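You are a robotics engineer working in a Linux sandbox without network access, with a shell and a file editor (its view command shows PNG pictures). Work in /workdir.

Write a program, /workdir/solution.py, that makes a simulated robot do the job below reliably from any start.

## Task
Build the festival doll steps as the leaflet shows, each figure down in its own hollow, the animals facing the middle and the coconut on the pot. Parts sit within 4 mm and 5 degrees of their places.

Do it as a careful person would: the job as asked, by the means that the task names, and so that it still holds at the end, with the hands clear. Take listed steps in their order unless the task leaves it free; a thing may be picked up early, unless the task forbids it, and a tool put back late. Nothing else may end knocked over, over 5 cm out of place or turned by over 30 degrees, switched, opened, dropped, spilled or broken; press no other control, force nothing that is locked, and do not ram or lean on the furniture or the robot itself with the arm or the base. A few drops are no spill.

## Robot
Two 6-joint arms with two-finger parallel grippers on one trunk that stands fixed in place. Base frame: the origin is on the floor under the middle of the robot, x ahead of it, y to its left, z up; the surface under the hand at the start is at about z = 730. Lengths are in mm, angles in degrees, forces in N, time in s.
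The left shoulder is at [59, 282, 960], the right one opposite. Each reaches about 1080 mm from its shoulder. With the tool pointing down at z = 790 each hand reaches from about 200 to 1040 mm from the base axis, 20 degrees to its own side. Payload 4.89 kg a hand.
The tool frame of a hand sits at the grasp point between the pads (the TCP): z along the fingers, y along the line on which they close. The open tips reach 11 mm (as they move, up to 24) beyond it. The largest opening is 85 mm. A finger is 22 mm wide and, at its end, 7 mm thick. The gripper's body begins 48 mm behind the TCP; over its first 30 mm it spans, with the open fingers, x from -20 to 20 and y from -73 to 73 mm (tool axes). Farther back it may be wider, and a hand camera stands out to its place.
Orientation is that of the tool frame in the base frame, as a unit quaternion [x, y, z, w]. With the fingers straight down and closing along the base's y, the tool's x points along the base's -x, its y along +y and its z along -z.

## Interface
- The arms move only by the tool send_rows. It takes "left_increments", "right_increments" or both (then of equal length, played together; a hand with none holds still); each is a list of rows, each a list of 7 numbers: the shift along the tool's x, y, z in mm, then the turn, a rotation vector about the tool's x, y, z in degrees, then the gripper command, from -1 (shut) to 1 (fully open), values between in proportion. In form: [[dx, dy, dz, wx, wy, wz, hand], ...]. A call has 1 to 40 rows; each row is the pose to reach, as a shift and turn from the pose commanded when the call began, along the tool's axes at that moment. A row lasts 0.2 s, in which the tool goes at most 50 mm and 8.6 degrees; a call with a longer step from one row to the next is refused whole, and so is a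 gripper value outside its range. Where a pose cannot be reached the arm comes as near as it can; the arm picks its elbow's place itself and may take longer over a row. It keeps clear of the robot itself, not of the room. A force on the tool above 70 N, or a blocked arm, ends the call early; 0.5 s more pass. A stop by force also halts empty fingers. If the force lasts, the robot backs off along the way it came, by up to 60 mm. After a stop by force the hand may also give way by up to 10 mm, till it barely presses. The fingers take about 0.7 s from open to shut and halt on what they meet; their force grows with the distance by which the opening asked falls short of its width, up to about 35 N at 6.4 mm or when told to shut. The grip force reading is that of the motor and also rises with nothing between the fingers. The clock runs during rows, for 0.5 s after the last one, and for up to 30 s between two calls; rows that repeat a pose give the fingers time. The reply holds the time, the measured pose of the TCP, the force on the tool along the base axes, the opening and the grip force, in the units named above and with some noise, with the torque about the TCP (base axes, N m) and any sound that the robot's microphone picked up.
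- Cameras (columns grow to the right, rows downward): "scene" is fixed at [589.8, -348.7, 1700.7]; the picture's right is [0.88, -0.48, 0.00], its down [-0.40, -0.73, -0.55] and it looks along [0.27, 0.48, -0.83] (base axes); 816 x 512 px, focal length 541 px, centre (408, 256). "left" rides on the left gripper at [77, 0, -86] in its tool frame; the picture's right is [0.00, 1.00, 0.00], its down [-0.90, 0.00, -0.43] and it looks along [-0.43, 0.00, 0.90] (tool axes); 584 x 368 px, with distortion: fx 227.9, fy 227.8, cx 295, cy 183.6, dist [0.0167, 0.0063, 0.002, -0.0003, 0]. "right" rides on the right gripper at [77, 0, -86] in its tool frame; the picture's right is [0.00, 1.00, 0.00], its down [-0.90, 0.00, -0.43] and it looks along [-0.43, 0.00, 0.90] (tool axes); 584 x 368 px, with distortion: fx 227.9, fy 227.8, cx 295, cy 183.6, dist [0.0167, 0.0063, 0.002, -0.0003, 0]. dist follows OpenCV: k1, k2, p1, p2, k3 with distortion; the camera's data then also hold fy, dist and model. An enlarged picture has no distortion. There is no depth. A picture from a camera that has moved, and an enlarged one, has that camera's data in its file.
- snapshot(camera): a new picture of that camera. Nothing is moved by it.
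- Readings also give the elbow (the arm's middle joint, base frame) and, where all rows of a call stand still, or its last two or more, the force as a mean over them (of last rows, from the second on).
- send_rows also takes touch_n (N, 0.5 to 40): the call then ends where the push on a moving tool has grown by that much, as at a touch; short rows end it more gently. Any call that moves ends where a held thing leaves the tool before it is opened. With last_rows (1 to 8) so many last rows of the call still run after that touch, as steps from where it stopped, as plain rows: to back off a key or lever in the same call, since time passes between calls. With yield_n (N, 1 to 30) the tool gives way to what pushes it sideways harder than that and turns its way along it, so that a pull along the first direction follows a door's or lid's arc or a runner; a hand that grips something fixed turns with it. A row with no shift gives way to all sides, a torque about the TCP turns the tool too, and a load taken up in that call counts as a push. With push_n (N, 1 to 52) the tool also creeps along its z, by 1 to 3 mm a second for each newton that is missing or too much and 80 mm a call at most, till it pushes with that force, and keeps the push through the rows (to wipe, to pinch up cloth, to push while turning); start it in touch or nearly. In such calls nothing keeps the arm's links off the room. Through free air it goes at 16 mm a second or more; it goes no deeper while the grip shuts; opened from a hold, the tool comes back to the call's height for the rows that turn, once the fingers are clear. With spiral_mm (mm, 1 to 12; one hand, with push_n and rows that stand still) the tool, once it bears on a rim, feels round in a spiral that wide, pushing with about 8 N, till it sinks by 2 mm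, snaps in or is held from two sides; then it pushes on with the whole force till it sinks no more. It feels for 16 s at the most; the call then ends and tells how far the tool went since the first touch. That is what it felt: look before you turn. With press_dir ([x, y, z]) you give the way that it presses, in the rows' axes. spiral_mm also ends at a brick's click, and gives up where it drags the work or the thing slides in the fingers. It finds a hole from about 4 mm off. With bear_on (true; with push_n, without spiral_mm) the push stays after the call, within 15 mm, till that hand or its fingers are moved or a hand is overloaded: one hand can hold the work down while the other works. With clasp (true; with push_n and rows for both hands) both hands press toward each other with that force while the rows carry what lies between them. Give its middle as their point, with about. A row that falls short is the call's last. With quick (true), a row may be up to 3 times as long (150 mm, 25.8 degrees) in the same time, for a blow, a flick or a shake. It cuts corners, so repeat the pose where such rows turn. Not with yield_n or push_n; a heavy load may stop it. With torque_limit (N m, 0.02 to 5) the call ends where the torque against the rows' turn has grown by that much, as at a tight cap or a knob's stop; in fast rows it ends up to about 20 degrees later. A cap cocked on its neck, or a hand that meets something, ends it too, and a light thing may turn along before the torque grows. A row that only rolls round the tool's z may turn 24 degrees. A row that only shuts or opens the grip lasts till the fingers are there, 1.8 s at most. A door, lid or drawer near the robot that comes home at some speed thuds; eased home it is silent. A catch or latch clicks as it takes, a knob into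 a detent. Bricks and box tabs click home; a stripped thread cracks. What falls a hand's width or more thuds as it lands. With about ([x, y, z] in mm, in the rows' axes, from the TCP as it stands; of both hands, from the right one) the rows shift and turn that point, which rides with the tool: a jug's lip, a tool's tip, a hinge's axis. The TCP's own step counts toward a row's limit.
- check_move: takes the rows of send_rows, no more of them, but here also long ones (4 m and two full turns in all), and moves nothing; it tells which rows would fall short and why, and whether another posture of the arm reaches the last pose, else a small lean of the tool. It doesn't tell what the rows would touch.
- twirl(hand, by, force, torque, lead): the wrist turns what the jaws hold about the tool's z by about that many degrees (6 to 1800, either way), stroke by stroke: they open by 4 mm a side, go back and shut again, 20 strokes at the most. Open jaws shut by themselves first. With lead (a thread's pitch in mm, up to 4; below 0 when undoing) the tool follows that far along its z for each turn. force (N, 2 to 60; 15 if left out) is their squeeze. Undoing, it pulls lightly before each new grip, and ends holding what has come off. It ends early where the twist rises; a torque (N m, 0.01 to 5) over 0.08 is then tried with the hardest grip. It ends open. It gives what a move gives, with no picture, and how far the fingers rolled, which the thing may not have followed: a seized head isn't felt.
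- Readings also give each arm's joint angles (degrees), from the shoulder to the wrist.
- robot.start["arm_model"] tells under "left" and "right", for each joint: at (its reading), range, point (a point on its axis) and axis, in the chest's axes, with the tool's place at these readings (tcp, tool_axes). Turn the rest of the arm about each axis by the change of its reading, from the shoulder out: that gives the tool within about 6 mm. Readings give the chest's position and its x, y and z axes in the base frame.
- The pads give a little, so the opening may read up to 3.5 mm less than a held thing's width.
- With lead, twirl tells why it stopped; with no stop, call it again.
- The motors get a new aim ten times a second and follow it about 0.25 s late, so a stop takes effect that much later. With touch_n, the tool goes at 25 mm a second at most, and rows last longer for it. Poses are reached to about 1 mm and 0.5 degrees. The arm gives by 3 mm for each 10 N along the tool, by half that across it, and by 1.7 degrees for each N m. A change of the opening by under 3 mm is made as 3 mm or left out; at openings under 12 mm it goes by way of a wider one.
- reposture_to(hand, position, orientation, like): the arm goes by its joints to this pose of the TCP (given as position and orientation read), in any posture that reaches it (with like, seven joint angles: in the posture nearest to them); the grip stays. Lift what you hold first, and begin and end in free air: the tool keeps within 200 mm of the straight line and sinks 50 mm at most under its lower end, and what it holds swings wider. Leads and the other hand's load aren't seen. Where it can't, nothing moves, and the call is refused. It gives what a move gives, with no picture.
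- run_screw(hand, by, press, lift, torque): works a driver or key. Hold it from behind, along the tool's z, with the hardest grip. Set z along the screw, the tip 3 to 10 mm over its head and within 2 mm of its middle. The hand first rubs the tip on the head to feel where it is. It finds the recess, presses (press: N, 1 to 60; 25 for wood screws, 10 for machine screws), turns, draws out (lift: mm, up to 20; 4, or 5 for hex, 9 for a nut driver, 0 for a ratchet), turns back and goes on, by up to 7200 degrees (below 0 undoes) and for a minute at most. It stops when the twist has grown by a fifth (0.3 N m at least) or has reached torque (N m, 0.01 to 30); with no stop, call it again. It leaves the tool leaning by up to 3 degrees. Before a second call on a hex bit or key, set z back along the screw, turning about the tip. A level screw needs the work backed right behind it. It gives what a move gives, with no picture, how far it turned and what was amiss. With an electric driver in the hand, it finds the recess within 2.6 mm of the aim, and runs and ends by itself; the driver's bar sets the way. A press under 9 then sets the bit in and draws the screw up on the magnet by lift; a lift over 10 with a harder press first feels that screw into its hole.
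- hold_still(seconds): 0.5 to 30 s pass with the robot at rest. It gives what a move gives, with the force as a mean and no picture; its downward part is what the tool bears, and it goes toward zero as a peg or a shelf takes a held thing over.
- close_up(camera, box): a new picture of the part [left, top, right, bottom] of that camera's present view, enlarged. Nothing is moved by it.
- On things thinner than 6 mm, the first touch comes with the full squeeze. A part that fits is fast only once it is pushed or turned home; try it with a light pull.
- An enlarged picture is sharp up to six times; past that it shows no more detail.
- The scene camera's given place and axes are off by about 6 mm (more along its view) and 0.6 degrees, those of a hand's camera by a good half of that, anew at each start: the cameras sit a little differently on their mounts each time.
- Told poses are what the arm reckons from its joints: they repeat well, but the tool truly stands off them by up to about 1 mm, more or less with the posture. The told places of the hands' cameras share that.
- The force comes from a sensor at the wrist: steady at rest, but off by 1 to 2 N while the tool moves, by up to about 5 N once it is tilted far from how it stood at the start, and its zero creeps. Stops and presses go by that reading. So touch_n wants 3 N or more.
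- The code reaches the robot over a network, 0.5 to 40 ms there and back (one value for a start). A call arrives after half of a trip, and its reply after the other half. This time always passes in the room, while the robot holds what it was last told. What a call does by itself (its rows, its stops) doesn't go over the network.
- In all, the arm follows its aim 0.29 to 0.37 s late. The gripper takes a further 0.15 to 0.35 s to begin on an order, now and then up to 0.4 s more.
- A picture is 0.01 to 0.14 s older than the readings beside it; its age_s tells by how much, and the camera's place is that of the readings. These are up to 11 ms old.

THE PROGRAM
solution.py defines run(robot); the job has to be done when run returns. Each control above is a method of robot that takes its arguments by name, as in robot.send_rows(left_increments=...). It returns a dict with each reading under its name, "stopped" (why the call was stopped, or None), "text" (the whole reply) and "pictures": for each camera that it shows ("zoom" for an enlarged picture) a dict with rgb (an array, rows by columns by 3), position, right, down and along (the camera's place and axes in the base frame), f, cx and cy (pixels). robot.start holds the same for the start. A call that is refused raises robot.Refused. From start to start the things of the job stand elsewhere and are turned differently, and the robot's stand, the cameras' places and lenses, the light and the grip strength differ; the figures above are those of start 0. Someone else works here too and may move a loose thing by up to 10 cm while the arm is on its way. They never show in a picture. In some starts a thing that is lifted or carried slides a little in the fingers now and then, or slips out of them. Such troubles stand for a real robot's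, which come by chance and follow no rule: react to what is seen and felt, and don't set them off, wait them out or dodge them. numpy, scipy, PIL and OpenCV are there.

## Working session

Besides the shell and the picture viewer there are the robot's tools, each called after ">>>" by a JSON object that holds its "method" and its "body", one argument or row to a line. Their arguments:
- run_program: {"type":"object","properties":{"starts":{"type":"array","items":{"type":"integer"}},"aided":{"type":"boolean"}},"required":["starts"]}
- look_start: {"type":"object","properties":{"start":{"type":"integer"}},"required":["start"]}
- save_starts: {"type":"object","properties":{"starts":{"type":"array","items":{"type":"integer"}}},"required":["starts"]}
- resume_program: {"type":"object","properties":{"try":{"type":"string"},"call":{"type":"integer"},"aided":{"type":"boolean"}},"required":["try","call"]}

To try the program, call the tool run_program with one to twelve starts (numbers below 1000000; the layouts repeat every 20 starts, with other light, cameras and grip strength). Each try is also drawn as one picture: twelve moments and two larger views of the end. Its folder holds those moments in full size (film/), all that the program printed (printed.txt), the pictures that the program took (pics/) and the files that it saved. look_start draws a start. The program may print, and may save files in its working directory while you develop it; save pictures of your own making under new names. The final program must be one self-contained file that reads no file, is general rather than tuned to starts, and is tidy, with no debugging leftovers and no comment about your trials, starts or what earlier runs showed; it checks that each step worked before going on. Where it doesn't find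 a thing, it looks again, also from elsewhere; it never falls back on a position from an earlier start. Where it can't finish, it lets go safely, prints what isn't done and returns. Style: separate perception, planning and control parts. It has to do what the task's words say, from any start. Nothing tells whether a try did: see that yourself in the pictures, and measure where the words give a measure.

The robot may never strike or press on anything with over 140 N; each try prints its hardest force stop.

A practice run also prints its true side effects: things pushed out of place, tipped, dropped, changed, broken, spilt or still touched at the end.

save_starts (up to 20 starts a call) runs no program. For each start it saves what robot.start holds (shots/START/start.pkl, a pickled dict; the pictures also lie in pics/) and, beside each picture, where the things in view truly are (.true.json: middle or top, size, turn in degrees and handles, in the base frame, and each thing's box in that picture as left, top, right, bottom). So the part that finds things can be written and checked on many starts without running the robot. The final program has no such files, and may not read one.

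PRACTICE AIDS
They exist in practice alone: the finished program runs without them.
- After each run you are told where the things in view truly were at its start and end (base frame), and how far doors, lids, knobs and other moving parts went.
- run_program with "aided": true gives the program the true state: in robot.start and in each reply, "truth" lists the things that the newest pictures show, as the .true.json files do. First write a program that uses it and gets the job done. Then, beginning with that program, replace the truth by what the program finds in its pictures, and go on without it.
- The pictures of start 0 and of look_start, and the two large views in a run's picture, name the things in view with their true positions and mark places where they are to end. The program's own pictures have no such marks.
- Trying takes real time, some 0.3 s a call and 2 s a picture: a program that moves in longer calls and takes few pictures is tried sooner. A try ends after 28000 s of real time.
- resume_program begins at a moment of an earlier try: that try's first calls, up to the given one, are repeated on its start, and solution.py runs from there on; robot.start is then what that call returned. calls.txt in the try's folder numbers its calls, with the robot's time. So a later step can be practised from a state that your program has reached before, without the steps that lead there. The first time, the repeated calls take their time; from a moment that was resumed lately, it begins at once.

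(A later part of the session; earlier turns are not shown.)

```bash
cd /workdir && cat src/f_planning.py src/g_control.py
```

```text
# =============================================================================
# Planning
# =============================================================================

RELEASE_GAP = 5.0
LIFT = 22.0
TRAVEL_ROOM = 18.0


@dataclass(eq=False)
class Grasp:
    """The tool's pose in the frame of a thing, the width there, and how far back the fingers are clear of it."""
    pose: np.ndarray
    width: float
    back: float
    cost: float


@functools.cache
def grasps_of(kind):
    found = []
    for pinch in kind.pinches:
        fingers = gripper_points(round(pinch.width + 3))
        for tilt, roll, depth, yaw in itertools.product(pinch.tilts, (0, 180), pinch.depths, pinch.turns):
            pose = shift(*pinch.point) @ turn(Y, pinch.pitch) @ aimed(yaw, tilt, roll) @ shift(0, 0, depth - fingertip(pinch.width))
            if tilt == 0 and roll or not pinch.in_hollows and kind.shape.gap(carry(pose, fingers)).min() < 0:
                continue
            local = carry(inverse(pose), kind.shape.edge_points)
            back = np.clip(fingertip(pinch.width) - local[np.abs(local[:, 0]) < 16, 2].min() + 14, 36, 70)
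            cost = pinch.cost + (tilt / 35) ** 2 + roll / 360 + pinch.depths.index(depth)
            found.append(Grasp(pose, pinch.width, back, cost))
    return found


def aimed(azimuth, tilt, roll):
    """The tool pointing down, tilted toward the azimuth and rolled."""
    return turn(Z, azimuth) @ turn(Y, -tilt) @ TOOL_DOWN @ turn(Z, roll)


def looking_at(target, distance, azimuth, tilt, roll):
    """The tool's pose at which its camera has the target just clear of the fingers."""
    return shift(*target) @ aimed(azimuth, tilt, roll) @ shift(*-carry(CAMERA_ON_TOOL, distance * unit((0, -0.1, 1))))


def hover_shift(kind, base_pose):
    """From a thing's seat to where it waits for a look."""
    return (kind.entry + 12) * Z + (11 * base_pose[:3, 1] if kind is SIDE else -9 * base_pose[:3, 0])


class Room:
    """Obstacles, and how near an arm comes to them."""

    def __init__(self, parts):
        self.parts = parts
        corners = [carry(pose, solids.corners) for solids, pose in parts]
        self.bounds = [(c.min(0), c.max(0)) for c in corners]

    def gaps(self, points, limit):
        gaps = np.full(len(points), limit, np.float32)
        low, high = points.min(0) - limit, points.max(0) + limit
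        x, y, z = np.ascontiguousarray(points.T)
        for (solids, pose), (a, b) in zip(self.parts, self.bounds):
            if (a < high).all() and (b > low).all():
                near = np.flatnonzero((z < b[2] + limit) & (y > a[1] - limit) & (y < b[1] + limit) & (x > a[0] - limit) & (x < b[0] + limit))
                for some in np.split(near, np.arange(20000, len(near), 20000)) if len(near) else ():
                    gaps[some] = np.minimum(gaps[some], solids.gap(carry(inverse(pose), points[some])))
        return gaps

    def clearance(self, arm, joints, points, limit):
        """For each row of joint angles, the least gap to the links and to the given points of the tool frame."""
        tools = arm.tool(joints).astype(np.float32)
        swept = np.asarray(points, np.float32) @ tools[:, :3, :3].transpose(0, 2, 1) + tools[:, None, :3, 3]
        centres, radii = arm.balls(joints)
        links = self.gaps(centres.reshape(-1, 3), limit + radii.max()).reshape(len(tools), -1) - radii
        return np.minimum(self.gaps(swept.reshape(-1, 3), limit).reshape(len(tools), -1).min(1), links.min(1))

    def blocks_sight(self, eyes, target):
        blocked = np.zeros(len(eyes), bool)
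        for solids, pose in self.parts:
            blocked |= solids.hides(carry(inverse(pose), eyes), carry(inverse(pose), target))
        return blocked


def body_of(hand, joints=None):
    """An arm with its hand, as obstacles."""
    joints = hand.joints if joints is None else joints
    return [(hand.arm.solids(joints), np.eye(4)), (gripper(round(max(hand.width, hand.opening))), hand.arm.tool(joints)[0])]


def load_points(kind, grasp):
    return carry(inverse(grasp.pose), np.vstack([kind.shape.edge_points[::4], kind.shape.face_points[::6]]))


class Planner:
    """Chooses hands, grasps, places to look from and ways through the room."""

    def __init__(self, hands, world):
        self.hands, self.world = hands, world
        self.failed = set()

    def other(self, hand):
        return next(other for other in self.hands.values() if other is not hand)

    def swept_points(self, hand):
        widths = {round(hand.width)} | (set() if hand.load else {round(hand.opening)})
        points = [gripper_points(width)[::2] for width in widths]
        return np.vstack(points + ([load_points(hand.load.kind, hand.grasp)] if hand.load else []))

    def route(self, hand, target, widening):
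        """Joint angles of the corners of a free way to the target pose, or None.
        The gap asked for grows by `widening` for each mm away from the ends."""
        arm, points = hand.arm, self.swept_points(hand)
        room = Room(self.world.obstacles([hand.load]) + body_of(self.other(hand)))
        (start, goal), reachable = arm.solve([hand.pose, target])
        room_at = room.clearance(arm, [start, goal], points, TRAVEL_ROOM)
        if not reachable[1] or room_at[1] < -1:
            return None

        def is_free(a, b):
            joints = np.linspace(a, b, int(np.abs(b - a) @ (1.3, 1.3, 0.9, 0.45, 0.35, 0.2)) + 2)
            tools = arm.tool(joints)
            needed = np.full(len(joints), TRAVEL_ROOM - 0.5)
            for end, gap in zip((hand.pose, target), room_at):
                needed = np.minimum(needed, min(gap - 0.1 / widening, 6) + widening * np.linalg.norm(tools[:, :3, 3] - end[:3, 3], axis=1))
            return all((room.clearance(arm, joints[k::4], points, TRAVEL_ROOM) >= needed[k::4]).all() for k in range(min(4, len(joints))))

        def exits(joints, pose):
            raised = [joints + angle * np.array([0, -1, 0, -1, 0, 0]) for angle in (3, 6, 10, 15)]
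            straight = [arm.solve(way) for d in (40, 90) for way in (shift(0, 0, d) @ pose, pose @ shift(0, 0, -d))]
            ways = [[joints]] + [[joints, via] for via in raised] + [[joints, via[0]] for via, ok in straight if ok[0]]
            ways = [way for way in ways if is_free(way[0], way[-1])]
            higher = [way + [way[-1] + angle * np.array([0, -1, 0.4, -0.6, 0, 0])] for way in ways[1:] for angle in (8, 16)]
            return ways + higher

        if is_free(start, goal):
            return [start, goal]
        ways = [out + back[::-1] for out, back in itertools.product(exits(start, hand.pose), exits(goal, target))]
        ways.sort(key=lambda way: np.sum(np.max(np.abs(np.diff(way, axis=0)) * (3, 3, 2, 1, 1, 1), axis=1)) + 10 * len(way))
        checked = {}
        for way in ways:
            if all(checked[key] if (key := (*a, *b)) in checked else checked.setdefault(key, is_free(a, b)) for a, b in zip(way, way[1:])):
                return way
        return None

    def viewpoint(self, hand, target, wishes):
        """The first of the wished (distance, azimuth, tilt, roll) from which the hand can look at the target."""
        room = Room(self.world.obstacles([hand.load]) + (body_of(self.other(hand)) if self.other(hand).load else []))
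        for wish in wishes:
            pose = looking_at(target, *wish)
            joints, reachable = hand.arm.solve(pose)
            if reachable[0] and joints[0, 2] > 18 and room.clearance(hand.arm, joints, gripper_points(85), 20)[0] > 15:
                return pose
        return None

    def station_costs(self, arm, kind, poses, grasps, rise, room):
        """The cost of taking or leaving a thing at each of the poses (rows) by each of the grasps (columns)."""
        tools = (np.array(poses)[:, None] @ np.array([grasp.pose for grasp in grasps])).reshape(-1, 4, 4)
        widths, backs = np.tile([(round(grasp.width + RELEASE_GAP), grasp.back) for grasp in grasps], (len(poses), 1)).T
        _, first, copies = np.unique(np.c_[(tools.reshape(-1, 16) * 20 + 0.013).round(), widths], axis=0, return_index=True, return_inverse=True)
        tools, widths, backs = tools[first], widths[first], backs[first]
        stops = np.tile(tools, (4, 1, 1, 1))
        stops[1, :, :3, 3] += rise
        stops[2:, :, :3, 3] -= np.multiply.outer((0.4, 1.0), backs[:, None] * tools[:, :3, 2])
        joints, reachable = arm.solve(stops)
        strain = arm.strain(joints).reshape(4, -1).max(0)
        joints = joints.reshape(4, -1, 6)
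        alive = reachable.reshape(4, -1).all(0) & (np.ptp(joints, axis=0).max(1) < 40)
        gaps = np.full(len(tools), 8.0)
        for stop, width in itertools.product(joints, np.unique(widths)):
            some = np.flatnonzero(alive & (widths == width))
            if len(some):
                gaps[some] = np.minimum(gaps[some], room.clearance(arm, stop[some], gripper_points(int(width)), 8))
                alive &= gaps > 1.2
        costs = np.where(alive, strain + ((8 - gaps) / 2.5) ** 2, np.inf)
        if np.ptp(np.array(poses)[:, :3, 3], axis=0).max() < 1:
            eyes = (stops[1] @ CAMERA_ON_TOOL)[alive, :3, 3]
            costs[alive] += 4 * room.blocks_sight(eyes, carry(poses[0], kind.shape.middle) + rise)
        return costs[copies.ravel()].reshape(len(poses), -1)

    def seat_costs(self, hand, place, grasps, without):
        rise = hover_shift(place.kind, self.world.base.pose)
        return self.station_costs(hand.arm, place.kind, self.world.seats(place), grasps, rise, Room(self.world.obstacles(without)))

    def take_costs(self, hand, thing, grasps):
        room = Room(self.world.obstacles([thing]))
        costs = self.station_costs(hand.arm, thing.kind, [thing.pose], grasps, LIFT * Z, room)[0]
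        return costs + [grasp.cost + 15 * ((hand, thing, grasp) in self.failed) for grasp in grasps]

    def turning_costs(self, place, thing):
        """For each seat, a cost of turning the thing round to it."""
        return np.array([apart(seat, thing.pose)[1] / (200 if thing.kind.is_figure else 40) for seat in self.world.seats(place)])

    def choose_pick(self, place, things):
        """The hand, thing and grasp that lead to the place best: straight, by a hand-over or by setting it down."""
        grasps = grasps_of(place.kind)
        seating = {hand: self.seat_costs(hand, place, grasps, things) for hand in self.hands.values()}
        taking = {(hand, thing): self.take_costs(hand, thing, grasps) for hand in self.hands.values() for thing in things}
        options = [(cost, hand, thing, grasp, cost + onward + 1.5 * (hand.name == "right"))
                   for (hand, thing), costs in taking.items()
                   for grasp, cost, onward in zip(grasps, costs, (seating[hand].T + self.turning_costs(place, thing)).min(1))
                   if np.isfinite(cost)]
        if not options:
            return None
        straight = min(options, key=lambda option: option[4])
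        if straight[4] < 25:
            return straight[1:4]
        onward = {hand: seating[hand].min(0) + [grasp.cost for grasp in grasps] for hand in seating}
        for _, hand, thing, grasp, _ in sorted(options, key=lambda option: option[0])[:25]:
            if self.choose_regrasp(hand, thing, grasp, onward):
                return hand, thing, grasp
        return straight[1:4] if np.isfinite(straight[4]) else None

    def choose_seat(self, hand, place):
        """The seat that the hand reaches best with the thing as it holds it, or None."""
        costs = self.seat_costs(hand, place, [hand.grasp], [hand.load])[:, 0]
        seats = self.world.seats(place)
        best = np.argmin(costs + self.turning_costs(place, hand.load))
        return (seats[best], costs[best]) if np.isfinite(costs[best]) else (None, np.inf)

    def onward_costs(self, place, thing):
        grasps = grasps_of(place.kind)
        return {hand: self.seat_costs(hand, place, grasps, [thing]).min(0) + [grasp.cost for grasp in grasps] for hand in self.hands.values()}

    def choose_regrasp(self, hand, thing, grasp, onward):
        """A pose for the thing and, if it is to be handed over there, the other hand's grasp."""
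        if thing.kind.is_figure or thing.kind is TREAD:
            spot = self.choose_spot(hand, thing, grasp, onward)
            return None if spot is None else (spot, None)
        return self.choose_hand_over(hand, thing, grasp, onward[self.other(hand)])

    def choose_spot(self, hand, thing, grasp, onward=None):
        """A free pose on a tray where the hand can set the thing down, and from where it can go on."""
        room, kind = Room(self.world.obstacles([thing])), thing.kind
        trays = self.world.all(BOARD_TRAY, FIGURE_TRAY)
        spots = np.vstack([carry(tray.pose, grid(tray.kind.shape.high * Z, 135 * X, 105 * Y, 30)) for tray in trays])
        crowd = Room([part for part in room.parts if part[0] not in [tray.kind.shape for tray in trays] + [self.world.fixtures[0][0]]])
        spots = spots[np.argsort(np.abs(spots[:, 1] - 100) / 30 + spots[:, 0] / 10 - crowd.gaps(spots + 5 * Z, 70), kind="stable")]
        best, grasps = (np.inf, None), grasps_of(kind)
        for spot in spots[:40:4]:
            poses = [shift(*spot) @ turn(Z, yaw) for yaw in range(0, 360, 30)]
            poses = [pose for pose in poses if crowd.gaps(carry(pose, kind.shape.face_points[::4]), 20).min() > 12]
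            if not poses:
                continue
            costs = self.station_costs(hand.arm, kind, poses, [grasp], LIFT * Z, room)[:, 0]
            if onward and np.isfinite(costs).any():
                costs += np.min([(self.station_costs(taker.arm, kind, poses, [grasps[k] for k in good], LIFT * Z, room) + after[good]).min(1)
                                 for taker, after in onward.items() for good in [np.argsort(after)[:8]]], axis=0)
            best = min(best, (costs.min(), poses[costs.argmin()]), key=lambda option: option[0])
            if best[0] < 12:
                break
        return best[1]

    def choose_hand_over(self, giver, thing, grasp, onward):
        """A pose in the air and a grasp by which the other hand can take the thing there."""
        taker, grasps = self.other(giver), grasps_of(thing.kind)
        room = Room(self.world.obstacles([thing]))
        held_by = gripper(round(grasp.width + 2 * RELEASE_GAP))
        poses = np.array([shift(x, y, z) @ turn(Z, yaw) @ turn(X, tilt) @ shift(*-thing.kind.shape.middle)
                          for x, y, z in ((760, -60, 900), (720, 0, 950), (760, 0, 1010), (700, 100, 1040))
                          for yaw in range(0, 360, 30) for tilt in (0, 45, -45, 90, -90)])
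        giving, reachable = giver.arm.solve(poses @ grasp.pose)
        poses, giving = poses[reachable], giving[reachable]
        for k in np.argsort(onward)[:30]:
            second = grasps[k]
            fingers = carry(inverse(grasp.pose) @ second.pose, gripper_points(round(second.width + 2 * RELEASE_GAP)))
            if not np.isfinite(onward[k]) or not len(poses) or held_by.gap(fingers).min() < 15:
                continue
            taking, reachable = taker.arm.solve(poses @ second.pose)
            reachable &= taker.arm.solve(poses @ second.pose @ shift(0, 0, -second.back))[1]
            costs = giver.arm.strain(giving) + taker.arm.strain(taking) + poses[:, 2, 3] / 100 + 2 - 2 * poses[:, 2, 2]
            for j in [j for j in np.argsort(costs) if reachable[j]][:10]:
                points = np.vstack([gripper_points(round(grasp.width)), load_points(thing.kind, grasp)])
                both = Room(room.parts + body_of(giver, giving[j])[:1])
                if room.clearance(giver.arm, giving[j], points, 25)[0] > 20 and \
                        both.clearance(taker.arm, taking[j], gripper_points(round(second.width)), 30)[0] > 25:
                    return poses[j], second
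        return None

    def opening_for(self, hand, thing, grasp):
        """As wide an opening for taking the thing as its neighbours allow."""
        room = Room(self.world.obstacles([thing]))
        joints = hand.arm.solve(thing.pose @ grasp.pose)[0]
        gaps = {extra: room.clearance(hand.arm, joints, gripper_points(round(grasp.width + extra)), 8)[0] for extra in (16, 12, 8)}
        return grasp.width + max(gaps, key=lambda extra: min(gaps[extra] + 0.01 * extra, extra / 2))

    def base_shift(self):
        """The pull on the base, often none, that lets the arch be fetched past the sides and put on them."""
        world, grasps = self.world, grasps_of(ARCH)
        base, arch = world.base, world.all(ARCH)[0]
        left, right, behind = (world.seat(place) for place in world.places[:3])
        options = []
        for distance in (0, 15, 25, 35, 44):
            pull = shift(*-distance * base.pose[:3, 0])
            if distance and Room(world.parts([base])).gaps(carry(pull @ base.pose, BASE.shape.edge_points), 10).min() < 4:
                break
            room = Room(world.obstacles([base, arch] + world.all(SIDE)) + [(SIDE.shape, pull @ left), (SIDE.shape, pull @ right)])
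            cost = sum(min(99, *(self.station_costs(hand.arm, ARCH, [pose], grasps, rise, room).min() for hand in self.hands.values()))
                       for pose, rise in ((arch.pose, LIFT * Z), (pull @ behind, hover_shift(ARCH, base.pose))))
            options.append((cost + (distance > 0) * 2 + distance / 30, distance))
        return -min(options)[1] * base.pose[:3, 0]


# =============================================================================
# Control
# =============================================================================

class Trouble(Exception):
    """A step did not go as planned."""


class Lost(Trouble):
    """A thing is not where it was thought to be."""

    def __init__(self, thing, why):
        super().__init__(f"the {thing.kind.name} {why}")
        self.thing = thing


class Hand:
    """Moves one arm and its gripper, and knows what they hold."""

    def __init__(self, robot, name):
        self.robot, self.name, self.arm = robot, name, Arm(name)
        self.opening = FULL_OPENING
        self.load = self.grasp = None
        self.read(robot.start)
        self.aim = self.pose

    def read(self, reply):
        self.pose = frame(Rotation.from_quat(reply[f"{self.name}_orientation"]).as_matrix(), reply[f"{self.name}_position"])
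        self.joints = np.delete(reply[f"{self.name}_joint angles"], 2)
        self.width = reply[f"{self.name}_width"]
        if self.load:
            self.load.pose = self.pose @ inverse(self.grasp.pose)

    def send(self, poses, rest=2, **guards):
        """Goes through the poses and rests for so many rows; tells whether nothing stopped it."""
        grip = float(np.clip(2 * self.opening / FULL_OPENING - 1, -1, 1))
        rows = [[*map(float, untwist(inverse(self.aim) @ pose)), grip] for pose in list(poses) + list(poses[-1:]) * rest]
        reply = self.robot.send_rows(**{f"{self.name}_increments": rows}, **guards)
        self.read(reply)
        arrived = not reply["stopped"] and apart(self.pose, poses[-1])[0] < 5
        if arrived:
            self.aim = between(poses[-1], self.pose, 0.35 if rest else 0)
        else:
            way = [between(a, b, share) for a, b in zip([self.aim] + poses, poses) for share in np.linspace(0, 1, 12)]
            nearest = min(way, key=lambda pose: sum(apart(pose, self.pose)))
            self.aim = nearest if max(apart(nearest, self.pose)) < 2 else self.pose
        if self.load and self.width < self.grasp.width - 5:
            thing, self.load = self.load, None
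            raise Lost(thing, "slipped out of the fingers")
        return arrived

    def travel(self, corners):
        """Follows straight lines in the joint angles, slowly near their ends."""
        poses = []
        for a, b in zip(corners, corners[1:]):
            fine = self.arm.tool(np.linspace(a, b, 40))
            lengths = [max(distance / 45, angle / 7.7) for distance, angle in map(apart, fine, fine[1:])]
            done = np.r_[0, np.cumsum(lengths)]
            count = int(np.ceil(done[-1] + 1.4))
            speeds = np.minimum(1, 0.45 * (1 + np.minimum(np.arange(count), np.arange(count)[::-1])))
            shares = np.interp(np.cumsum(speeds) / speeds.sum() * done[-1], done, np.linspace(0, 1, 40))
            poses += list(self.arm.tool(a + shares[:, None] * (b - a)))
        while poses:
            count = next((k for k, pose in enumerate(poses[:37]) if apart(self.aim, pose)[1] > 165), min(37, len(poses)))
            some, poses = poses[:count], poses[count:]
            if not self.send(some, 0 if poses else 2):
                raise Trouble(f"the {self.name} arm was held up on its way")

    def slide(self, *legs, rest=0, **guards):
        """Goes straight to the pose of each leg, by steps of at most its length; tells whether it got there."""
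        poses = [self.aim]
        for target, step in legs:
            distance, angle = apart(poses[-1], target)
            count = int(np.clip(np.ceil(max(distance / step, angle / 4)), 1, 24))
            poses += [between(poses[-1], target, (k + 1) / count) for k in range(count)]
        return self.send(poses[1:], rest, **guards)

    def set_opening(self, opening):
        self.opening = opening
        self.send([self.aim], 0)

    def close_on(self, thing, grasp):
        """Shuts the fingers; tells whether they hold something of the right width."""
        self.set_opening(0)
        if not -4.5 < self.width - grasp.width < 2.5:
            return False
        self.load, self.grasp = thing, replace(grasp)
        self.regard(thing.pose)
        return True

    def regard(self, pose):
        """Takes the held thing to be at this pose."""
        self.load.pose, self.grasp.pose = pose, inverse(pose) @ self.pose

    def let_go(self, gap=RELEASE_GAP):
        """Opens a little and draws the fingers back."""
        self.load = None
        self.set_opening(max(self.width + gap + 0.5, 14))
        self.slide((self.aim @ shift(0, 0, -16), 8), (self.aim @ shift(0, 0, -self.grasp.back), 16), rest=1)
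```

```bash
cd /workdir && cat src/h_job.py dev/hook.py dev/dl.py dev/st.py dev/t15.py dev/t29.py
```

```text
# =============================================================================
# The job
# =============================================================================

PARKED = {"left": shift(480, 520, 1030) @ TOOL_DOWN, "right": shift(480, -440, 1030) @ TOOL_DOWN}
WORK_AREA = {"left": np.array([830.0, 520.0, TABLE_Z]), "right": np.array([830.0, -80.0, TABLE_Z])}
STATIONS = ((0, 5), (50, 15), (-50, 20), (10, 30, 180))


class Builder:
    def __init__(self, robot):
        self.world = World()
        self.hands = {name: Hand(robot, name) for name in ("left", "right")}
        self.eyes = Perception(robot, self.hands, self.world)
        self.planner = Planner(self.hands, self.world)

    # ---- getting about -------------------------------------------------------

    def go(self, hand, target):
        """Moves a hand through free air, parking the other one if it is in the way."""
        if max(apart(hand.pose, target)) < 1:
            return
        route, other = self.planner.route(hand, target, 0.08), self.planner.other(hand)
        if route is None and not other.load and apart(other.pose, PARKED[other.name])[0] > 10:
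            if aside := self.planner.route(other, PARKED[other.name], 0.08):
                other.travel(aside)
                route = self.planner.route(hand, target, 0.08)
        route = route or self.planner.route(hand, target, 0.035)
        if route is None:
            raise Trouble(f"the {hand.name} arm has no free way")
        hand.travel(route)

    def face(self, hand, target, distance, azimuth, tilt, roll=0):
        """Brings a hand's camera to look at the target, as nearly as it can from this side of its shoulder."""
        toward = target - hand.arm.shoulder
        azimuth += np.degrees(np.arctan2(toward[1], toward[0]))
        wishes = [(distance + farther, azimuth + aside, tilt + more, roll)
                  for aside in (0, -20, 20) for farther in (0, 50, 100) for more in (0, 8, 16, 28)]
        pose = self.planner.viewpoint(hand, target, wishes)
        if pose is None:
            return False
        hand.opening = FULL_OPENING
        try:
            self.go(hand, pose)
        except Trouble:
            return False
        return True

    # ---- learning where things are -------------------------------------------

    def circle(self, hand, area, distance, tiles, least):
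        """Looks at an area from one side after another, and yields the newest pictures."""
        views = []
        for station in STATIONS:
            if self.face(hand, area[0], distance, *station):
                views.append(self.eyes.look_over(hand.name, area, tiles))
                if len(views) >= least:
                    yield sum(views[-2:], [])

    def find(self, kinds, hand, area, distance, tiles=1, least=1):
        """Finds all things of these kinds that stand in an area."""
        for views in self.circle(hand, area, distance, tiles, least):
            self.eyes.discover(kinds, views, area)
            if not self.world.missing(kinds):
                return
        raise Trouble("not found: " + ", ".join(kind.name for kind in self.world.missing(kinds)))

    def calibrate(self, hand):
        base = self.world.base
        for stations in (((300, 0, 18, -110), (290, 0, 32, -15), (300, 25, 25, 70), (300, 0, 25, 150)),
                         ((330, 20, 25, 120), (330, -20, 25, 40), (330, 0, 35, -50), (330, 0, 20, -130))):
            views = [self.eyes.look(hand.name, base.corners(15)) for station in stations if self.face(hand, base.middle, *station)]
            if len(views) > 2 and self.eyes.calibrate(hand.name, views):
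                return
        raise Trouble(f"the {hand.name} camera could not be calibrated")

    def survey(self):
        world, (left, right) = self.world, self.hands.values()
        self.find([BASE], left, (WORK_AREA["left"] - 270 * Y, 150 * X, 200 * Y), 430)
        self.eyes.discover([LEAFLET], [self.eyes.look("scene")], (WORK_AREA["left"] + 300 * X, 130 * X, 250 * Y))
        for hand, kind in ((left, BOARD_TRAY), (right, FIGURE_TRAY)):
            self.calibrate(hand)
            self.find([kind], hand, (WORK_AREA[hand.name], 200 * X, 200 * Y), 450)
            tray = world.all(kind)[0]
            top = np.r_[tray.middle[:2], TRAY_Z], 175 * tray.pose[:3, 0], 160 * tray.pose[:3, 1]
            self.find(KEPT_ON[kind], hand, top, 340, 1 if hand is left else 2, 2)
        world.fixtures += [(blocks_shape(8), board.pose @ turn(Z, board.kind.blocks)) for board in world.all(SIDE, APRON, ARCH)]
        world.unexplored = []

    def find_strays(self):
        """Searches where a lost thing was last, then farther around, and notes what else was disturbed there."""
        world, stray = self.world, self.world.strays[0]
        middle = np.r_[stray.middle[:2], TRAY_Z]
        hands = sorted((hand for hand in self.hands.values() if not hand.load), key=lambda hand: np.linalg.norm(hand.arm.shoulder - middle))
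        for hand, reach, distance in ((hands[0], 125, 270), (hands[-1], 260, 400)):
            area = middle, reach * X, reach * Y
            for views in self.circle(hand, area, distance + stray.kind.shape.radius, 2 if stray.kind.is_figure else 1, 2):
                for thing in self.eyes.gone(views, middle, 100):
                    world.forget(thing)
                self.eyes.discover(PARTS, views, area, fallen=True)
                if stray not in world.strays:
                    return
        raise Trouble(f"the {stray.kind.name} could not be found again")

    # ---- taking and leaving --------------------------------------------------

    def reach_for(self, hand, thing, grasp):
        """Looks at a thing from just behind the grasp, moves in and shuts the fingers on it."""
        self.planner.failed.add((hand, thing, grasp))
        hand.opening = self.planner.opening_for(hand, thing, grasp)
        back = shift(0, 0, -grasp.back)
        self.go(hand, thing.pose @ grasp.pose @ back)
        if abs(hand.width - hand.opening) > 3:
            hand.set_opening(hand.opening)
        if not self.eyes.locate(thing, [self.eyes.look(hand.name, thing.corners(8))]):
            raise Lost(thing, "is not where it was")
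        for neighbour in self.eyes.gone([self.eyes.look(hand.name)], thing.middle, 120):
            raise Lost(neighbour, "is not where it was")
        target = thing.pose @ grasp.pose
        if not hand.slide((target @ shift(0, 0, 4 - grasp.back), 5), (target, 5), touch_n=6) or not hand.close_on(thing, grasp):
            hand.set_opening(grasp.width + 14)
            hand.slide((hand.aim @ back, 12))
            raise Trouble(f"the {thing.kind.name} was not gripped")
        self.planner.failed.discard((hand, thing, grasp))

    def pick(self, hand, thing, grasp):
        self.reach_for(hand, thing, grasp)
        hand.slide((shift(0, 0, LIFT) @ hand.aim, 8))

    def hand_over(self, giver, pose, grasp):
        thing = giver.load
        self.go(giver, pose @ giver.grasp.pose)
        self.reach_for(self.planner.other(giver), thing, grasp)
        giver.let_go(2 * RELEASE_GAP)

    def set_down(self, hand, pose):
        self.go(hand, shift(0, 0, LIFT) @ pose @ hand.grasp.pose)
        hand.slide((shift(0, 0, 8) @ pose @ hand.grasp.pose, 5), (shift(0, 0, -6) @ pose @ hand.grasp.pose, 2), touch_n=3)
        hand.let_go()

    def draw_base_near(self):
        """Slides the base toward the robot if the arch could not be put on it otherwise."""
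        pull = self.planner.base_shift()
        if pull.any():
            base, hand = self.world.base, self.hands["left"]
            grasps = grasps_of(BASE)
            self.reach_for(hand, base, grasps[np.argmin(self.planner.take_costs(hand, base, grasps))])
            hand.slide((shift(*pull) @ hand.aim, 5))
            hand.let_go()

    # ---- building ------------------------------------------------------------

    def measure(self, hand, place, watched):
        """Looks at the held thing and at its place, with the other hand's camera too if it is watching."""
        thing = hand.load
        seat = Thing(thing.kind, self.world.nearest_seat(place, thing.pose))
        points = np.vstack([thing.corners(8), seat.corners(30)])
        views = [self.eyes.look(hand.name, points)]
        if watched:
            views.append(self.eyes.look(self.planner.other(hand).name, points))
        held, stand = self.eyes.measure(hand, place, views)
        if not stand:
            raise Trouble("the stand is not where it was")
        if not held:
            raise Trouble(f"the {thing.kind.name} is not in the hand as it was")

    def put(self, hand, place, seat):
        """Lowers the held thing into its place and checks that it sits there."""
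        thing, kind = hand.load, place.kind
        hover = shift(*hover_shift(kind, self.world.base.pose))
        self.go(hand, hover @ seat @ hand.grasp.pose)
        watched = not kind.is_figure and self.face(self.planner.other(hand), self.world.base.middle + 70 * Z, 440, 5, 35)
        for _ in range(4):
            self.measure(hand, place, watched)
            seated = self.world.nearest_seat(place, thing.pose) @ hand.grasp.pose
            above, rim, below = (shift(0, 0, height) @ seated for height in (kind.entry + 7, kind.entry + 2, -3))
            hand.slide((above, 5), (rim, 2), (below, 2), touch_n=4 if kind.is_figure else 9)
            if hand.pose[2, 3] - seated[2, 3] < 1.8:
                break
            hand.slide((above, 8), (hover @ seated, 8), rest=2)
        else:
            raise Trouble(f"the {kind.name} does not go into its place")
        hand.let_go()
        place.thing = thing
        if not self.eyes.is_seated(place, [self.eyes.look(hand.name, thing.corners(25))]):
            raise Lost(thing, "does not sit right")

    def advance(self, place):
        """Takes the next step toward filling a place."""
        hand = next((hand for hand in self.hands.values() if hand.load), None)
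        if self.world.strays:
            return self.find_strays()
        if hand is None:
            choice = self.planner.choose_pick(place, self.world.loose(place.kind))
            if choice is None:
                raise Trouble(f"no {place.kind.name} can be taken")
            return self.pick(*choice)
        seat, cost = self.planner.choose_seat(hand, place)
        regrasp = cost > 25 and self.planner.choose_regrasp(hand, hand.load, hand.grasp, self.planner.onward_costs(place, hand.load))
        if regrasp:
            return self.set_down(hand, regrasp[0]) if regrasp[1] is None else self.hand_over(hand, *regrasp)
        if seat is None:
            raise Trouble(f"the {place.kind.name} cannot be brought to its place")
        return self.put(hand, place, seat)

    def fill(self, place):
        troubles = 0
        for _ in range(20):
            if place.thing or troubles > 5:
                return
            try:
                self.advance(place)
            except Trouble as trouble:
                troubles += 1
                print(f"{place.name}: {trouble}")
                if isinstance(trouble, Lost):
                    self.world.forget(trouble.thing)

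    def build(self):
        self.survey()
        self.draw_base_near()
        for place in self.world.places:
            if not place.thing:
                self.fill(place)
            if not place.thing:
                raise Trouble(f"the {place.name} could not be put in place")
        for hand in self.hands.values():
            self.go(hand, PARKED[hand.name])


def run(robot):
    builder = Builder(robot)
    try:
        builder.build()
    except (Trouble, robot.Refused) as trouble:
        print(f"Stopped: {trouble}")
    missing = [place.name for place in builder.world.places if not place.thing]
    print("Not done: " + ", ".join(missing) if missing else "The doll steps are built.")


# ---------------- DEV HOOK ----------------
import time as _t, pickle as _pk, os as _os, traceback as _tb
_os.makedirs('ov', exist_ok=True)
_S = dict(t=0.0, n=0, calls=0, pend=[], truth=[], b=None, depth=0)
_LOG = open('log.txt', 'w')
def _log(*a):
    _LOG.write(f"{_S['t']:6.1f} c{_S['calls']:<4d}" + ' ' * _S['depth'] + ' '.join(str(x) for x in a) + '\n'); _LOG.flush()
def _p(T): return '(%.1f %.1f %.1f y%.1f l%.1f)' % (*T[:3, 3], heading(T), lean(T))
def _d(a, b): return '[' + ' '.join('%.1f' % v for v in np.r_[b[:3, 3] - a[:3, 3], untwist(b @ inverse(a))[3:]]) + ']'
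def _flush():
    for n, v in _S['pend']:
        im = np.clip(v.rgb[..., ::-1] * (230 / np.percentile(v.rgb.max(2), 97)), 0, 255).astype('u1').copy()
        items = _S['b'].world.parts()
        for k, (s, T) in enumerate(items):
            u = v.project(carry(T, s.corners))
            if (u.max(0) < 0).any() or (u.min(0) > v.size).any(): continue
            i, _ = s.seen_edges(carry(inverse(T), v.eye)); P = carry(T, s.edge_points[i])
            P = P[v.shows(P, items[:k] + items[k + 1:])]
            for u in v.project(P): cv2.circle(im, tuple(int(x) for x in (u * 16)), 18, (255, 0, 255), -1, cv2.LINE_AA, 4)
        cv2.putText(im, f'{n} {v.camera} {v.tag}', (3, 14), 0, 0.5, (0, 255, 255), 1, cv2.LINE_AA)
        cv2.imwrite(f'ov/{n:03d}.jpg', im)
    _S['pend'] = []
class _R:
    def __init__(s, r): s.r, s.start, s.Refused = r, r.start, r.Refused
    def __getattr__(s, name):
        def call(**kw):
            if name != 'close_up' and not _S.get('keep'): _flush()
            _S['calls'] += 1
            try: r = getattr(s.r, name)(**kw)
            except s.Refused as e: _log('REFUSED', name, e); raise
            _S['t'] = r.get('time', _S['t']); _S['truth'] = r.get('truth') or _S['truth']
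            if r.get('stopped') and 'as much as was asked' not in r['stopped']: _log('STOPPED', r['stopped'])
            for line in r['text'].split('\n'):
                if any(w in line.lower() for w in ('sound', 'thud', 'click', 'heard')): _log('TEXT', line[:200])
            _S['last'] = r
            return r
        return call
def _state():
    b = _S['b']; W = b.world
    return dict(things=[(t.kind.name, t.pose.copy()) for t in W.things], places=[W.things.index(p.thing) if p.thing in W.things else None for p in W.places],
                corr=dict(b.eyes.corrections), gains=dict(b.eyes.gains), blocks=[p for _, p in W.fixtures[1:]], calls=_S['calls'],
                hands={n: (h.pose, h.joints, h.width, h.opening, W.things.index(h.load) if h.load else None, h.grasp and (h.grasp.pose, h.grasp.width, h.grasp.back, h.grasp.cost)) for n, h in b.hands.items()})
def _wrap(cls, name, before=None, after=None, nest=False):
    f = getattr(cls, name, None)
    if f is None: return
    def g(*a, **k):
        x = before(*a, **k) if before else None
        _S['depth'] += nest
        try: r = f(*a, **k)
        except Trouble as e:
            if nest: _log('TROUBLE', name, e)
            raise
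        finally: _S['depth'] -= nest
        if after: after(r, x, *a, **k)
        return r
    setattr(cls, name, g)
def _look(v, x, s, camera, *a, **k):
    _S['n'] += 1; v.tag = _S.get('tag', ''); _S['pend'].append((_S['n'], v)); _log('look', _S['n'], camera, 'f%.0f' % v.focal)
    _pk.dump(dict(rgb=v.rgb.astype('u1'), told=v.told, f=v.focal, c=v.centre, camera=camera, state=_state()), open(f"ov/{_S['n']:03d}.pkl", 'wb'))
def _true(t):
    m = t.middle; c = [x for x in _S['truth'] if t.kind.name in x['name'] and np.linalg.norm(np.array(x['centre']) - m) < 25]
    return 'true' + str((np.array(c[0]['centre']) - m).round(1)) + 'y%s' % c[0].get('yaw') if c else ''
def _fill(s, place):
    _S['tag'] = place.name; _log('==== FILL', place.name, 'cpu%.0f' % _t.process_time()); _pk.dump(_state(), open(f"ov/state_{_S['calls']:04d}.pkl", 'wb'))
def _tool(T): z = T[:3, 2]; return '(%.0f %.0f %.0f t%.0f a%.0f)' % (*T[:3, 3], np.degrees(np.arccos(min(1, -z[2]))), np.degrees(np.arctan2(z[1], z[0])))
_wrap(Perception, 'look', after=_look)
_wrap(Perception, 'match', after=lambda r, x, s, kind, *a, **k: _S.update(m0=_S.get('m'), m=r and round(r, 2)))
_wrap(Perception, 'calibrate', after=lambda r, x, s, c, v: _log('calib', c, r, untwist(s.corrections[c]).round(2), s.gains[c].round(2), _p(s.world.base.pose)))
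def _disc(r, x, s, kinds, v, *a, **k):
    for t in s.world.things[x:]: _log('discover', t.kind.name, _p(t.pose), '%.2f' % (s.match(t, v) or 0), _true(t))
    if s.world.missing(kinds): _log('MISSING', [k.name for k in s.world.missing(kinds)])
_wrap(Perception, 'discover', lambda s, *a, **k: len(s.world.things), _disc)
_wrap(Perception, 'locate', lambda s, t, *a, **k: t.pose, lambda r, x, s, t, *a, **k: _log('locate', t.kind.name, r, _S.get('m'), _d(x, t.pose), _p(t.pose), _true(t)))
_wrap(Perception, 'measure', lambda s, h, p, *a, **k: (h.load.pose, s.world.seat(p)), lambda r, x, s, h, p, *a, **k: _log('measure', [int(v) for v in r], _S.get('m0'), _S.get('m'), 'held', _d(x[0], h.load.pose), 'seat', _d(x[1], s.world.seat(p)), 'off', _d(s.world.nearest_seat(p, h.load.pose), h.load.pose)))
_wrap(Perception, 'is_seated', lambda s, p, *a, **k: (p.thing, s.world.seat(p)), lambda r, x, s, p, *a, **k: _log('seated', p.name, r, _S.get('m'), 'seat', _d(x[1], s.world.seat(p)), 'off', _d(s.world.nearest_seat(p, x[0].pose), x[0].pose), _true(x[0])))
_wrap(Hand, 'close_on', after=lambda r, x, h, t, g: _log('close', r, 'w%.1f/%.1f' % (h.width, g.width), _S['last'][h.name + '_contact_force']))
_wrap(Hand, 'travel', after=lambda r, x, h, c: _log('travel', h.name, len(c), _tool(h.pose), 'e%.0f' % h.joints[2], 'err%.1f' % apart(h.arm.tool(c[-1])[0], h.pose)[0]))
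_wrap(Hand, 'slide', after=lambda r, x, h, *a, **k: _log('slide', h.name, r, k or '', 'err', _d(a[-1][0], h.pose), 'F', _S['last'][h.name + '_contact_force'], 'w%.1f' % h.width))
_wrap(Builder, 'fill', _fill, nest=True)
_wrap(Builder, 'reach_for', lambda s, h, t, g: _log('reach', h.name, t.kind.name, _tool(t.pose @ g.pose), 'w', g.width), nest=True)
for _n in ('put', 'hand_over', 'set_down', 'find_strays', 'draw_base_near', 'survey', 'inspect', 'recover'):
    _wrap(Builder, _n, (lambda n: lambda *a, **k: _log(n))(_n), nest=True)
_init = Builder.__init__
def _binit(s, r): _init(s, r); _S['b'] = s
Builder.__init__ = _binit
_run = run
def run(robot):
    w0 = _t.time()
    try: _run(_R(robot))
    except Exception: _log(_tb.format_exc()); print(_tb.format_exc()[-600:])
    _flush(); _pk.dump(_state(), open('ov/state_end.pkl', 'wb'))
    print('sim %.0f cpu %.0f wall %.0f calls %d pics %d MB %d' % (_S['t'], _t.process_time(), _t.time() - w0, _S['calls'], _S['n'], __import__('resource').getrusage(0).ru_maxrss // 1000))
def _gone(r, x, s, views, middle, reach):
    L = [(t, s.match(t, views) and colour_support(*t.part, views, s.world.parts([t]))) for t in s.world.all(*PARTS) if np.linalg.norm(t.middle - middle) < reach + t.kind.shape.radius]
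    _log('gone', [t.kind.name for t in r], ' '.join('%s%s' % (t.kind.name[:3], m and round(m, 2)) for t, m in L if m is not None and m < 0.55))
_wrap(Perception, 'gone', after=_gone)
import glob,pickle,time,sys,os
for f in sorted(glob.glob('src/*.py')):
    if f[4]<=os.environ.get('UPTO','z'): exec(compile(open(f).read(),f,'exec'))
sys.path.insert(0,'dev'); from mont import mont
np.set_printoptions(suppress=True,linewidth=200,precision=2)
STARTS=[0,1,3,5,8,10,15,18]
def data(s): return pickle.load(open(sorted(glob.glob(f'runs/0[01][09]_start{s}/data.pkl'))[-1],'rb'))
def camof(k): return 'scene' if k.startswith('scene') else 'right' if k in('wideR','figs','figs0','figs1','figsB') or k.startswith('cr') else 'left'
def mkview(D,k,C=None):
    p=D[k]; c=camof(k); parts=[]
    for h,q in zip(('left','right'),p['q']):
        A=Arm(h); parts.append((gripper(85,h!=c),A.tool(q)[0]))
        if h!=c: parts.append((A.solids(q),np.eye(4)))
    return View(c,p,(C or {}).get(c,np.eye(4)),parts)
def draw(v,items,z=1,others=()):
    im=cv2.resize(np.clip(v.rgb[...,::-1]*(230/np.percentile(v.rgb.max(2),97)),0,255).astype('u1'),None,fx=z,fy=z,interpolation=cv2.INTER_CUBIC)
    for k,(s,T) in enumerate(items):
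        i,_=s.seen_edges(carry(inverse(T),v.eye)); P=carry(T,s.edge_points[i]); P=P[v.shows(P,[x for j,x in enumerate(items) if j!=k]+list(others))]
        for u in (v.project(P)+.5)*z: im[int(u[1]),int(u[0])]=(255,0,255); im[int(u[1]),int(u[0])-1]=(255,255,255)
    return im
SH={}
def shp(n):
    if n not in SH: SH[n]=tray_shape(270) if n=='trayL' else tray_shape(300) if n=='trayR' else globals()[n+'_shape']()
    return SH[n]
def layout(tr):
    g=lambda n:sorted([x for x in tr if n in x['name']],key=lambda x:x['centre'][0])
    P=lambda t,z,d=90:shift(*t['centre'][:2],z)@turn(Z,t['yaw']+d)
    L=[('base',P(g('base')[0],730))]+[('tread',P(t,738)) for t in g('tread')]+[('side',P(t,738,0)) for t in g('side')]+[('apron',P(g('apron')[0],738)),('arch',P(g('arch')[0],738))]
    t=g('tread'); a=np.array(t[2]['centre'])-t[0]['centre']; F=shift(*t[2]['centre'][:2],730)@turn(Z,t[2]['yaw']+90); L.append(('trayL',F@shift(-11.5,-2,0)))
    A=L[7][1]; L.append(('trayR',A@shift(-140.5,0,-8)))
    for x,row in((-265,'elephant drum lamp pot coconut'),(-180,'parrot - cow lamp elephant'),(-90.5,'basket tower parrot cow -')):
        for y,n in zip((120,60,0,-60,-120),row.split()):
            if n!='-': L.append((n,A@shift(x,y,0)@turn(Z,180 if n=='elephant' else 30 if n=='basket' else 0)))
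    return L
KN={k.name:k for k in globals().values() if isinstance(k,Kind)} if False else {k.name:k for k in list(globals().values()) if type(k).__name__=='Kind'}
class FR:
    class Refused(Exception): pass
    def __init__(s): s.start=pickle.load(open('shots/0/start.pkl','rb'))
def restore(st):
    b=Builder(FR()); W=b.world; W.unexplored=[]
    W.things=[Thing(KN[n],T.copy()) for n,T in st['things']]
    for p,i in zip(W.places,st['places']): p.thing=None if i is None else W.things[i]
    W.fixtures+= [(blocks_shape(8),T) for T in st['blocks']]; b.eyes.corrections=dict(st['corr']); b.eyes.gains.update(st.get('gains',{}))
    for n,(T,q,w,o,l,g) in st['hands'].items():
        h=b.hands[n]; h.pose=h.aim=T; h.joints=q; h.width=w; h.opening=o; h.load=None if l is None else W.things[l]; h.grasp=g and Grasp(*g)
    return b
def rv(run,n,corr=None,gains=None):
    d=pickle.load(open(f'{run}/ov/{n:03d}.pkl','rb')); st=d['state']; c=d['camera']; T=d['told']
    parts=[(gripper(round(h[2])+1,k!=c),h[0]) for k,h in st['hands'].items()]+[(Arm(k).solids(h[1]),np.eye(4)) for k,h in st['hands'].items() if k!=c]
    v=View(c,dict(rgb=d['rgb'],right=T[:3,0],down=T[:3,1],along=T[:3,2],position=T[:3,3],f=d['f'],cx=d['c'][0]+.5,cy=d['c'][1]+.5),(corr or st['corr'])[c],(gains or st.get('gains') or {}).get(c,np.ones(3)),parts); v.state=st
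    return v
def looks(run): return [(int(l.split()[3]),l.split()[4]) for l in open(run+'/log.txt') if ' look ' in l]
def endstate(run): return pickle.load(open(run+'/ov/state_end.pkl','rb'))
import sys,glob,re
for r in sorted(glob.glob(f'runs/{sys.argv[1]}*'),key=lambda r:(r[:8],int(r.split('start')[1].split('_')[0]))):
    out=[]; place=''; n=0
    try: L=open(r+'/log.txt').read().split('\n')
    except Exception: continue
    for l in L:
        if 'FILL' in l: place=l.split('FILL ')[1].rsplit(' ',1)[0].replace('left ','L').replace('right ','R').replace(' ','_'); n=0
        if ' measure ' in l:
            h=[float(x) for x in re.search(r'held \[(.*?)\]',l)[1].split()]; d=sum(x*x for x in h[:3])**.5; a=sum(x*x for x in h[3:])**.5; n+=1
            if d>3 or a>3.5 or n>1: out.append(f'{place}:m{n}({d:.0f}mm {a:.0f}d)')
        if 'TROUBLE' in l: out.append(f'{place}:{l.split()[1]}:!'+l.split('TROUBLE ')[1].split(' ',1)[1].replace('the ','').replace(' ','_')[:34])
        if 'set_down' in l and 'TROUBLE' not in l: out.append(place+':SD')
        if 'hand_over' in l and 'TROUBLE' not in l: out.append(place+':HO')
        if 'STOPPED' in l and 'left the tool' not in l: out.append(place+':STOP '+l.split('STOPPED')[1][:60])
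        if 'TEXT' in l: out.append('['+l.split('TEXT')[1].strip()[:30]+']')
        if 'MISSING' in l: out.append(l.split()[1]+':'+l.split('MISSING ')[1].replace("'",''))
    print(r[5:],'@'+place,' '.join(out))
exec(open('dev/dl.py').read())
class R: 
    def __init__(s,k): s.start=pickle.load(open(f'shots/{k}/start.pkl','rb'))
def truth(s):
    import json; T={}
    for c in ('scene','left','right'):
        for t in json.load(open(f'shots/{s}/pics/000_{c}.true.json'))['things']: T[(t['name'],tuple(t['centre']))]=t
    return list(T.values())
KN={k.name:k for k in(BASE,SIDE,APRON,ARCH,TREAD,PARROT,ELEPHANT,COW,TOWER,DRUM,POT,LAMP,BASKET,COCONUT)}; KN['trayL']=BOARD_TRAY; KN['trayR']=FIGURE_TRAY
def mk(s):
    b=Builder(R(s)); W=b.world; W.unexplored=[]
    for n,T in layout(truth(s)):
        W.things.append(Thing(KN[n],T))
        if KN[n].blocks is not None: W.fixtures.append((blocks_shape(8),T@turn(Z,KN[n].blocks)))
    return b
def tele(h,T): h.pose=h.aim=T; h.joints=h.arm.solve(T)[0][0]
def desc(T): z=T[:3,2]; return f't{np.degrees(np.arccos(-z[2])):.0f}'
def sim(s,verbose=True):
    b=mk(s); W,P=b.world,b.planner; out=[]
    for h in b.hands.values(): tele(h,PARKED[h.name])
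    pull=P.base_shift(); W.move_stand(shift(*pull)); out.append(f'pull{np.linalg.norm(pull):.0f}')
    def go(h,T):
        t=time.time(); r=P.route(h,T,.08)
        if r is None: o=P.other(h); (o.load or tele(o,PARKED[o.name])); r=P.route(h,T,.08) or P.route(h,T,.04)
        tele(h,T)
        if h.load: h.load.pose=T@inverse(h.grasp.pose)
        return ('!NOROUTE' if r is None else str(len(r)))+(f'[{time.time()-t:.0f}s]' if time.time()-t>2 else '')
    for pl in W.places:
        t0=time.time(); txt=pl.name.replace(' ','_')+':'
        for k in range(6):
            h=next((h for h in b.hands.values() if h.load),None)
            if h is None:
                c=P.choose_pick(pl,W.loose(pl.kind))
                if c is None: txt+='!NOPICK'; break
                h,th,g=c; h.width=h.opening=P.opening_for(h,th,g); txt+=f'{h.name[0]}{desc(th.pose@g.pose)}c{P.take_costs(h,th,[g])[0]:.0f}r'+go(h,th.pose@g.pose@shift(0,0,-g.back))
                h.width=g.width; h.load,h.grasp=th,g; tele(h,shift(0,0,LIFT)@th.pose@g.pose); continue
            seat,cost=P.choose_seat(h,pl); rg=cost>25 and P.choose_regrasp(h,h.load,h.grasp,P.onward_costs(pl,h.load)); th=h.load
            if rg and rg[1] is None:
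                txt+='>SPOT'+go(h,shift(0,0,LIFT)@rg[0]@h.grasp.pose); th.pose=rg[0]; h.load=None; tele(h,rg[0]@h.grasp.pose@shift(0,0,-h.grasp.back))
            elif rg:
                txt+='>HO'+go(h,rg[0]@h.grasp.pose); o=P.other(h); o.width=o.opening=22; txt+=go(o,rg[0]@rg[1].pose@shift(0,0,-rg[1].back)); tele(o,rg[0]@rg[1].pose); o.load,o.grasp,o.width=th,rg[1],7; h.load=None; tele(h,h.pose@shift(0,0,-h.grasp.back))
            elif seat is None: txt+='!NOSEAT'; h.load=None; break
            else:
                txt+=f'>c{cost:.0f}r'+go(h,shift(*hover_shift(pl.kind,W.base.pose))@seat@h.grasp.pose); th.pose=seat; pl.thing=th; h.load=None; h.width=h.opening=h.grasp.width+8; tele(h,seat@h.grasp.pose@shift(0,0,-h.grasp.back)); break
        if not pl.thing: pl.thing=W.loose(pl.kind)[0]; pl.thing.pose=W.seat(pl)
        if verbose or '!' in txt or 'SPOT' in txt or 'HO' in txt or 's]' in txt: out.append(txt+(f'({time.time()-t0:.0f}s)' if verbose else ''))
    print(s,' '.join(out),flush=True)
if __name__=='__main__':
    print(len(gripper_points(30)))
    for s in sys.argv[2:]: sim(int(s),sys.argv[1]=='v')
exec(open('dev/dl.py').read())
def crop(v,t,size=290,on=True,W=None):
    u=v.project(t.corners(2)); c=(u.min(0)+u.max(0))/2; z=size/np.ptp(u,axis=0).max()*1.1
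    M=np.array([[z,0,size/2-z*c[0]],[0,z,size/2-z*c[1]]]); im=cv2.warpAffine(np.clip(v.smooth*0+v.rgb*(235/np.percentile(v.rgb.max(2),97)),0,255).astype('u1')[...,::-1].copy(),M,(size,size),flags=cv2.INTER_CUBIC)
    s,T=t.part; i,_=s.seen_edges(carry(inverse(T),v.eye)); P=carry(T,s.edge_points[i]); P=P[v.shows(P)]
    if on:
        for p in v.project(P)@M[:,:2].T+M[:,2]: cv2.circle(im,(int(p[0]*16),int(p[1]*16)),14,(255,0,255),-1,cv2.LINE_AA,4)
    return im
def best_views(r,kind,n=6):
    out=[]
    for k,c in looks(r):
        if k<15: continue
        v=rv(r,k); b=restore(rv(r,max(k,23)).state)
        for t in b.world.all(kind):
            P=carry(t.pose,kind.shape.face_points[::5]); sh=v.shows(P,b.world.parts([t])).mean()
            if sh>.9 and t not in [h.load for h in b.hands.values()]:
                d=unit(carry(inverse(t.pose),v.eye)); out.append((v.scale(t.middle),d,k,v,t,b))
    out.sort(key=lambda e:-e[0]); sel=[]
    for e in out:
        if all(e[1]@x[1]<0.96 if kind.fold else abs(e[1][2]-x[1][2])>.06 for x in sel): sel.append(e)
    return sel[:n]
if __name__=='__main__':
    rows=[]
    for name in sys.argv[1:]:
        row=[]
        for sc,d,k,v,t,b in best_views('runs/014_start13',KN[name]):
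            g=Guess([t.part],shift(*t.middle),(3,3,.5,.3,.3,8)); fit([g],[v],b.world.parts([t])); t.pose=g.pose
            im=crop(v,t); cv2.putText(im,'%d e%.2f c%.2f'%(k,edge_support(*t.part,[v])[0],colour_support(*t.part,[v])),(3,14),0,.5,(0,255,255)); row.append(im)
        rows.append(np.hstack(row+[np.zeros_like(row[0])]*(6-len(row))))
    cv2.imwrite('view/a.png',np.vstack(rows))
```

```bash
cd /workdir && python3 dev/t29.py coconut elephant && grep -n -A22 "FILL coconut" runs/014_start13/log.txt | cut -c1-220
```

```text
278: 419.9 c185 ==== FILL coconut cpu136
279- 419.9 c185  reach left coconut (710 -212 775 t0 a43) w 28.6
280- 426.0 c186   travel left 2 (710 -212 812 t0 a-177) e22 err0.8
281- 426.0 c187   look 76 left f862
282- 426.0 c187   locate coconut True 0.59 [1.6 0.6 -1.8 0.0 -0.0 0.3] (711.2 -211.5 737.4 y5.4 l0.1) 
283- 426.0 c188   look 77 left f233
284- 426.0 c188   gone [] 
285- 429.3 c189   slide left True {'touch_n': 6} err [0.3 0.2 -0.5 -0.0 0.2 -0.1] F [0.7, -0.6, 0.3] w44.1
286- 431.2 c190   close True w26.9/28.6 [0.8, -0.5, 0.7]
287- 432.5 c191  slide left True  err [-0.1 0.4 -0.0 -0.1 0.2 -0.1] F [0.2, 0.4, -0.6] w26.9
288- 432.5 c191  put
289- 437.6 c192   travel left 3 (867 222 947 t1 a10) e46 err0.6
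290- 437.6 c193   look 78 left f410
291- 437.6 c193   measure [1, 1] 0.35 0.44 held [-4.3 0.4 4.6 0.4 1.6 -0.1] seat [0.0 -0.3 0.8 -0.0 0.2 0.0] off [-12.8 1.1 23.2 0.3 1.2 -0.0]
292- 441.4 c194   slide left False {'touch_n': 4} err [0.1 -0.3 13.1 0.1 0.2 0.1] F [0.8, -0.1, 1.2] w26.0
293- 443.1 c195   slide left True {'rest': 2} err [0.1 -0.4 -0.8 0.1 0.2 0.1] F [0.8, -0.2, 0.1] w26.0
294- 443.1 c196   look 79 left f390
295- 443.1 c196   measure [1, 1] 0.35 0.46 held [1.6 -0.3 -0.9 -0.4 -0.3 0.0] seat [0.1 0.2 0.1 -0.0 0.0 -0.0] off [-7.5 -0.2 17.3 -0.3 -0.1 0.2]
296- 446.8 c197   slide left False {'touch_n': 4} err [0.3 0.2 11.9 0.2 -0.2 0.2] F [0.3, 0.4, 1.6] w26.0
297- 448.6 c198   slide left True {'rest': 2} err [0.1 0.3 -0.2 0.2 -0.2 0.2] F [0.4, 0.0, -1.0] w26.0
298- 448.6 c199   look 80 left f396
299- 448.6 c199   measure [1, 1] 0.37 0.44 held [-2.9 0.3 2.6 0.4 0.1 -0.7] seat [-0.1 -0.0 0.0 -0.0 0.0 0.0] off [-11.6 1.3 21.3 0.5 -0.2 -0.5]
300- 452.0 c200   slide left False {'touch_n': 4} err [0.3 -0.6 14.7 -0.0 0.1 -0.1] F [0.4, 0.0, 0.7] w26.0
```

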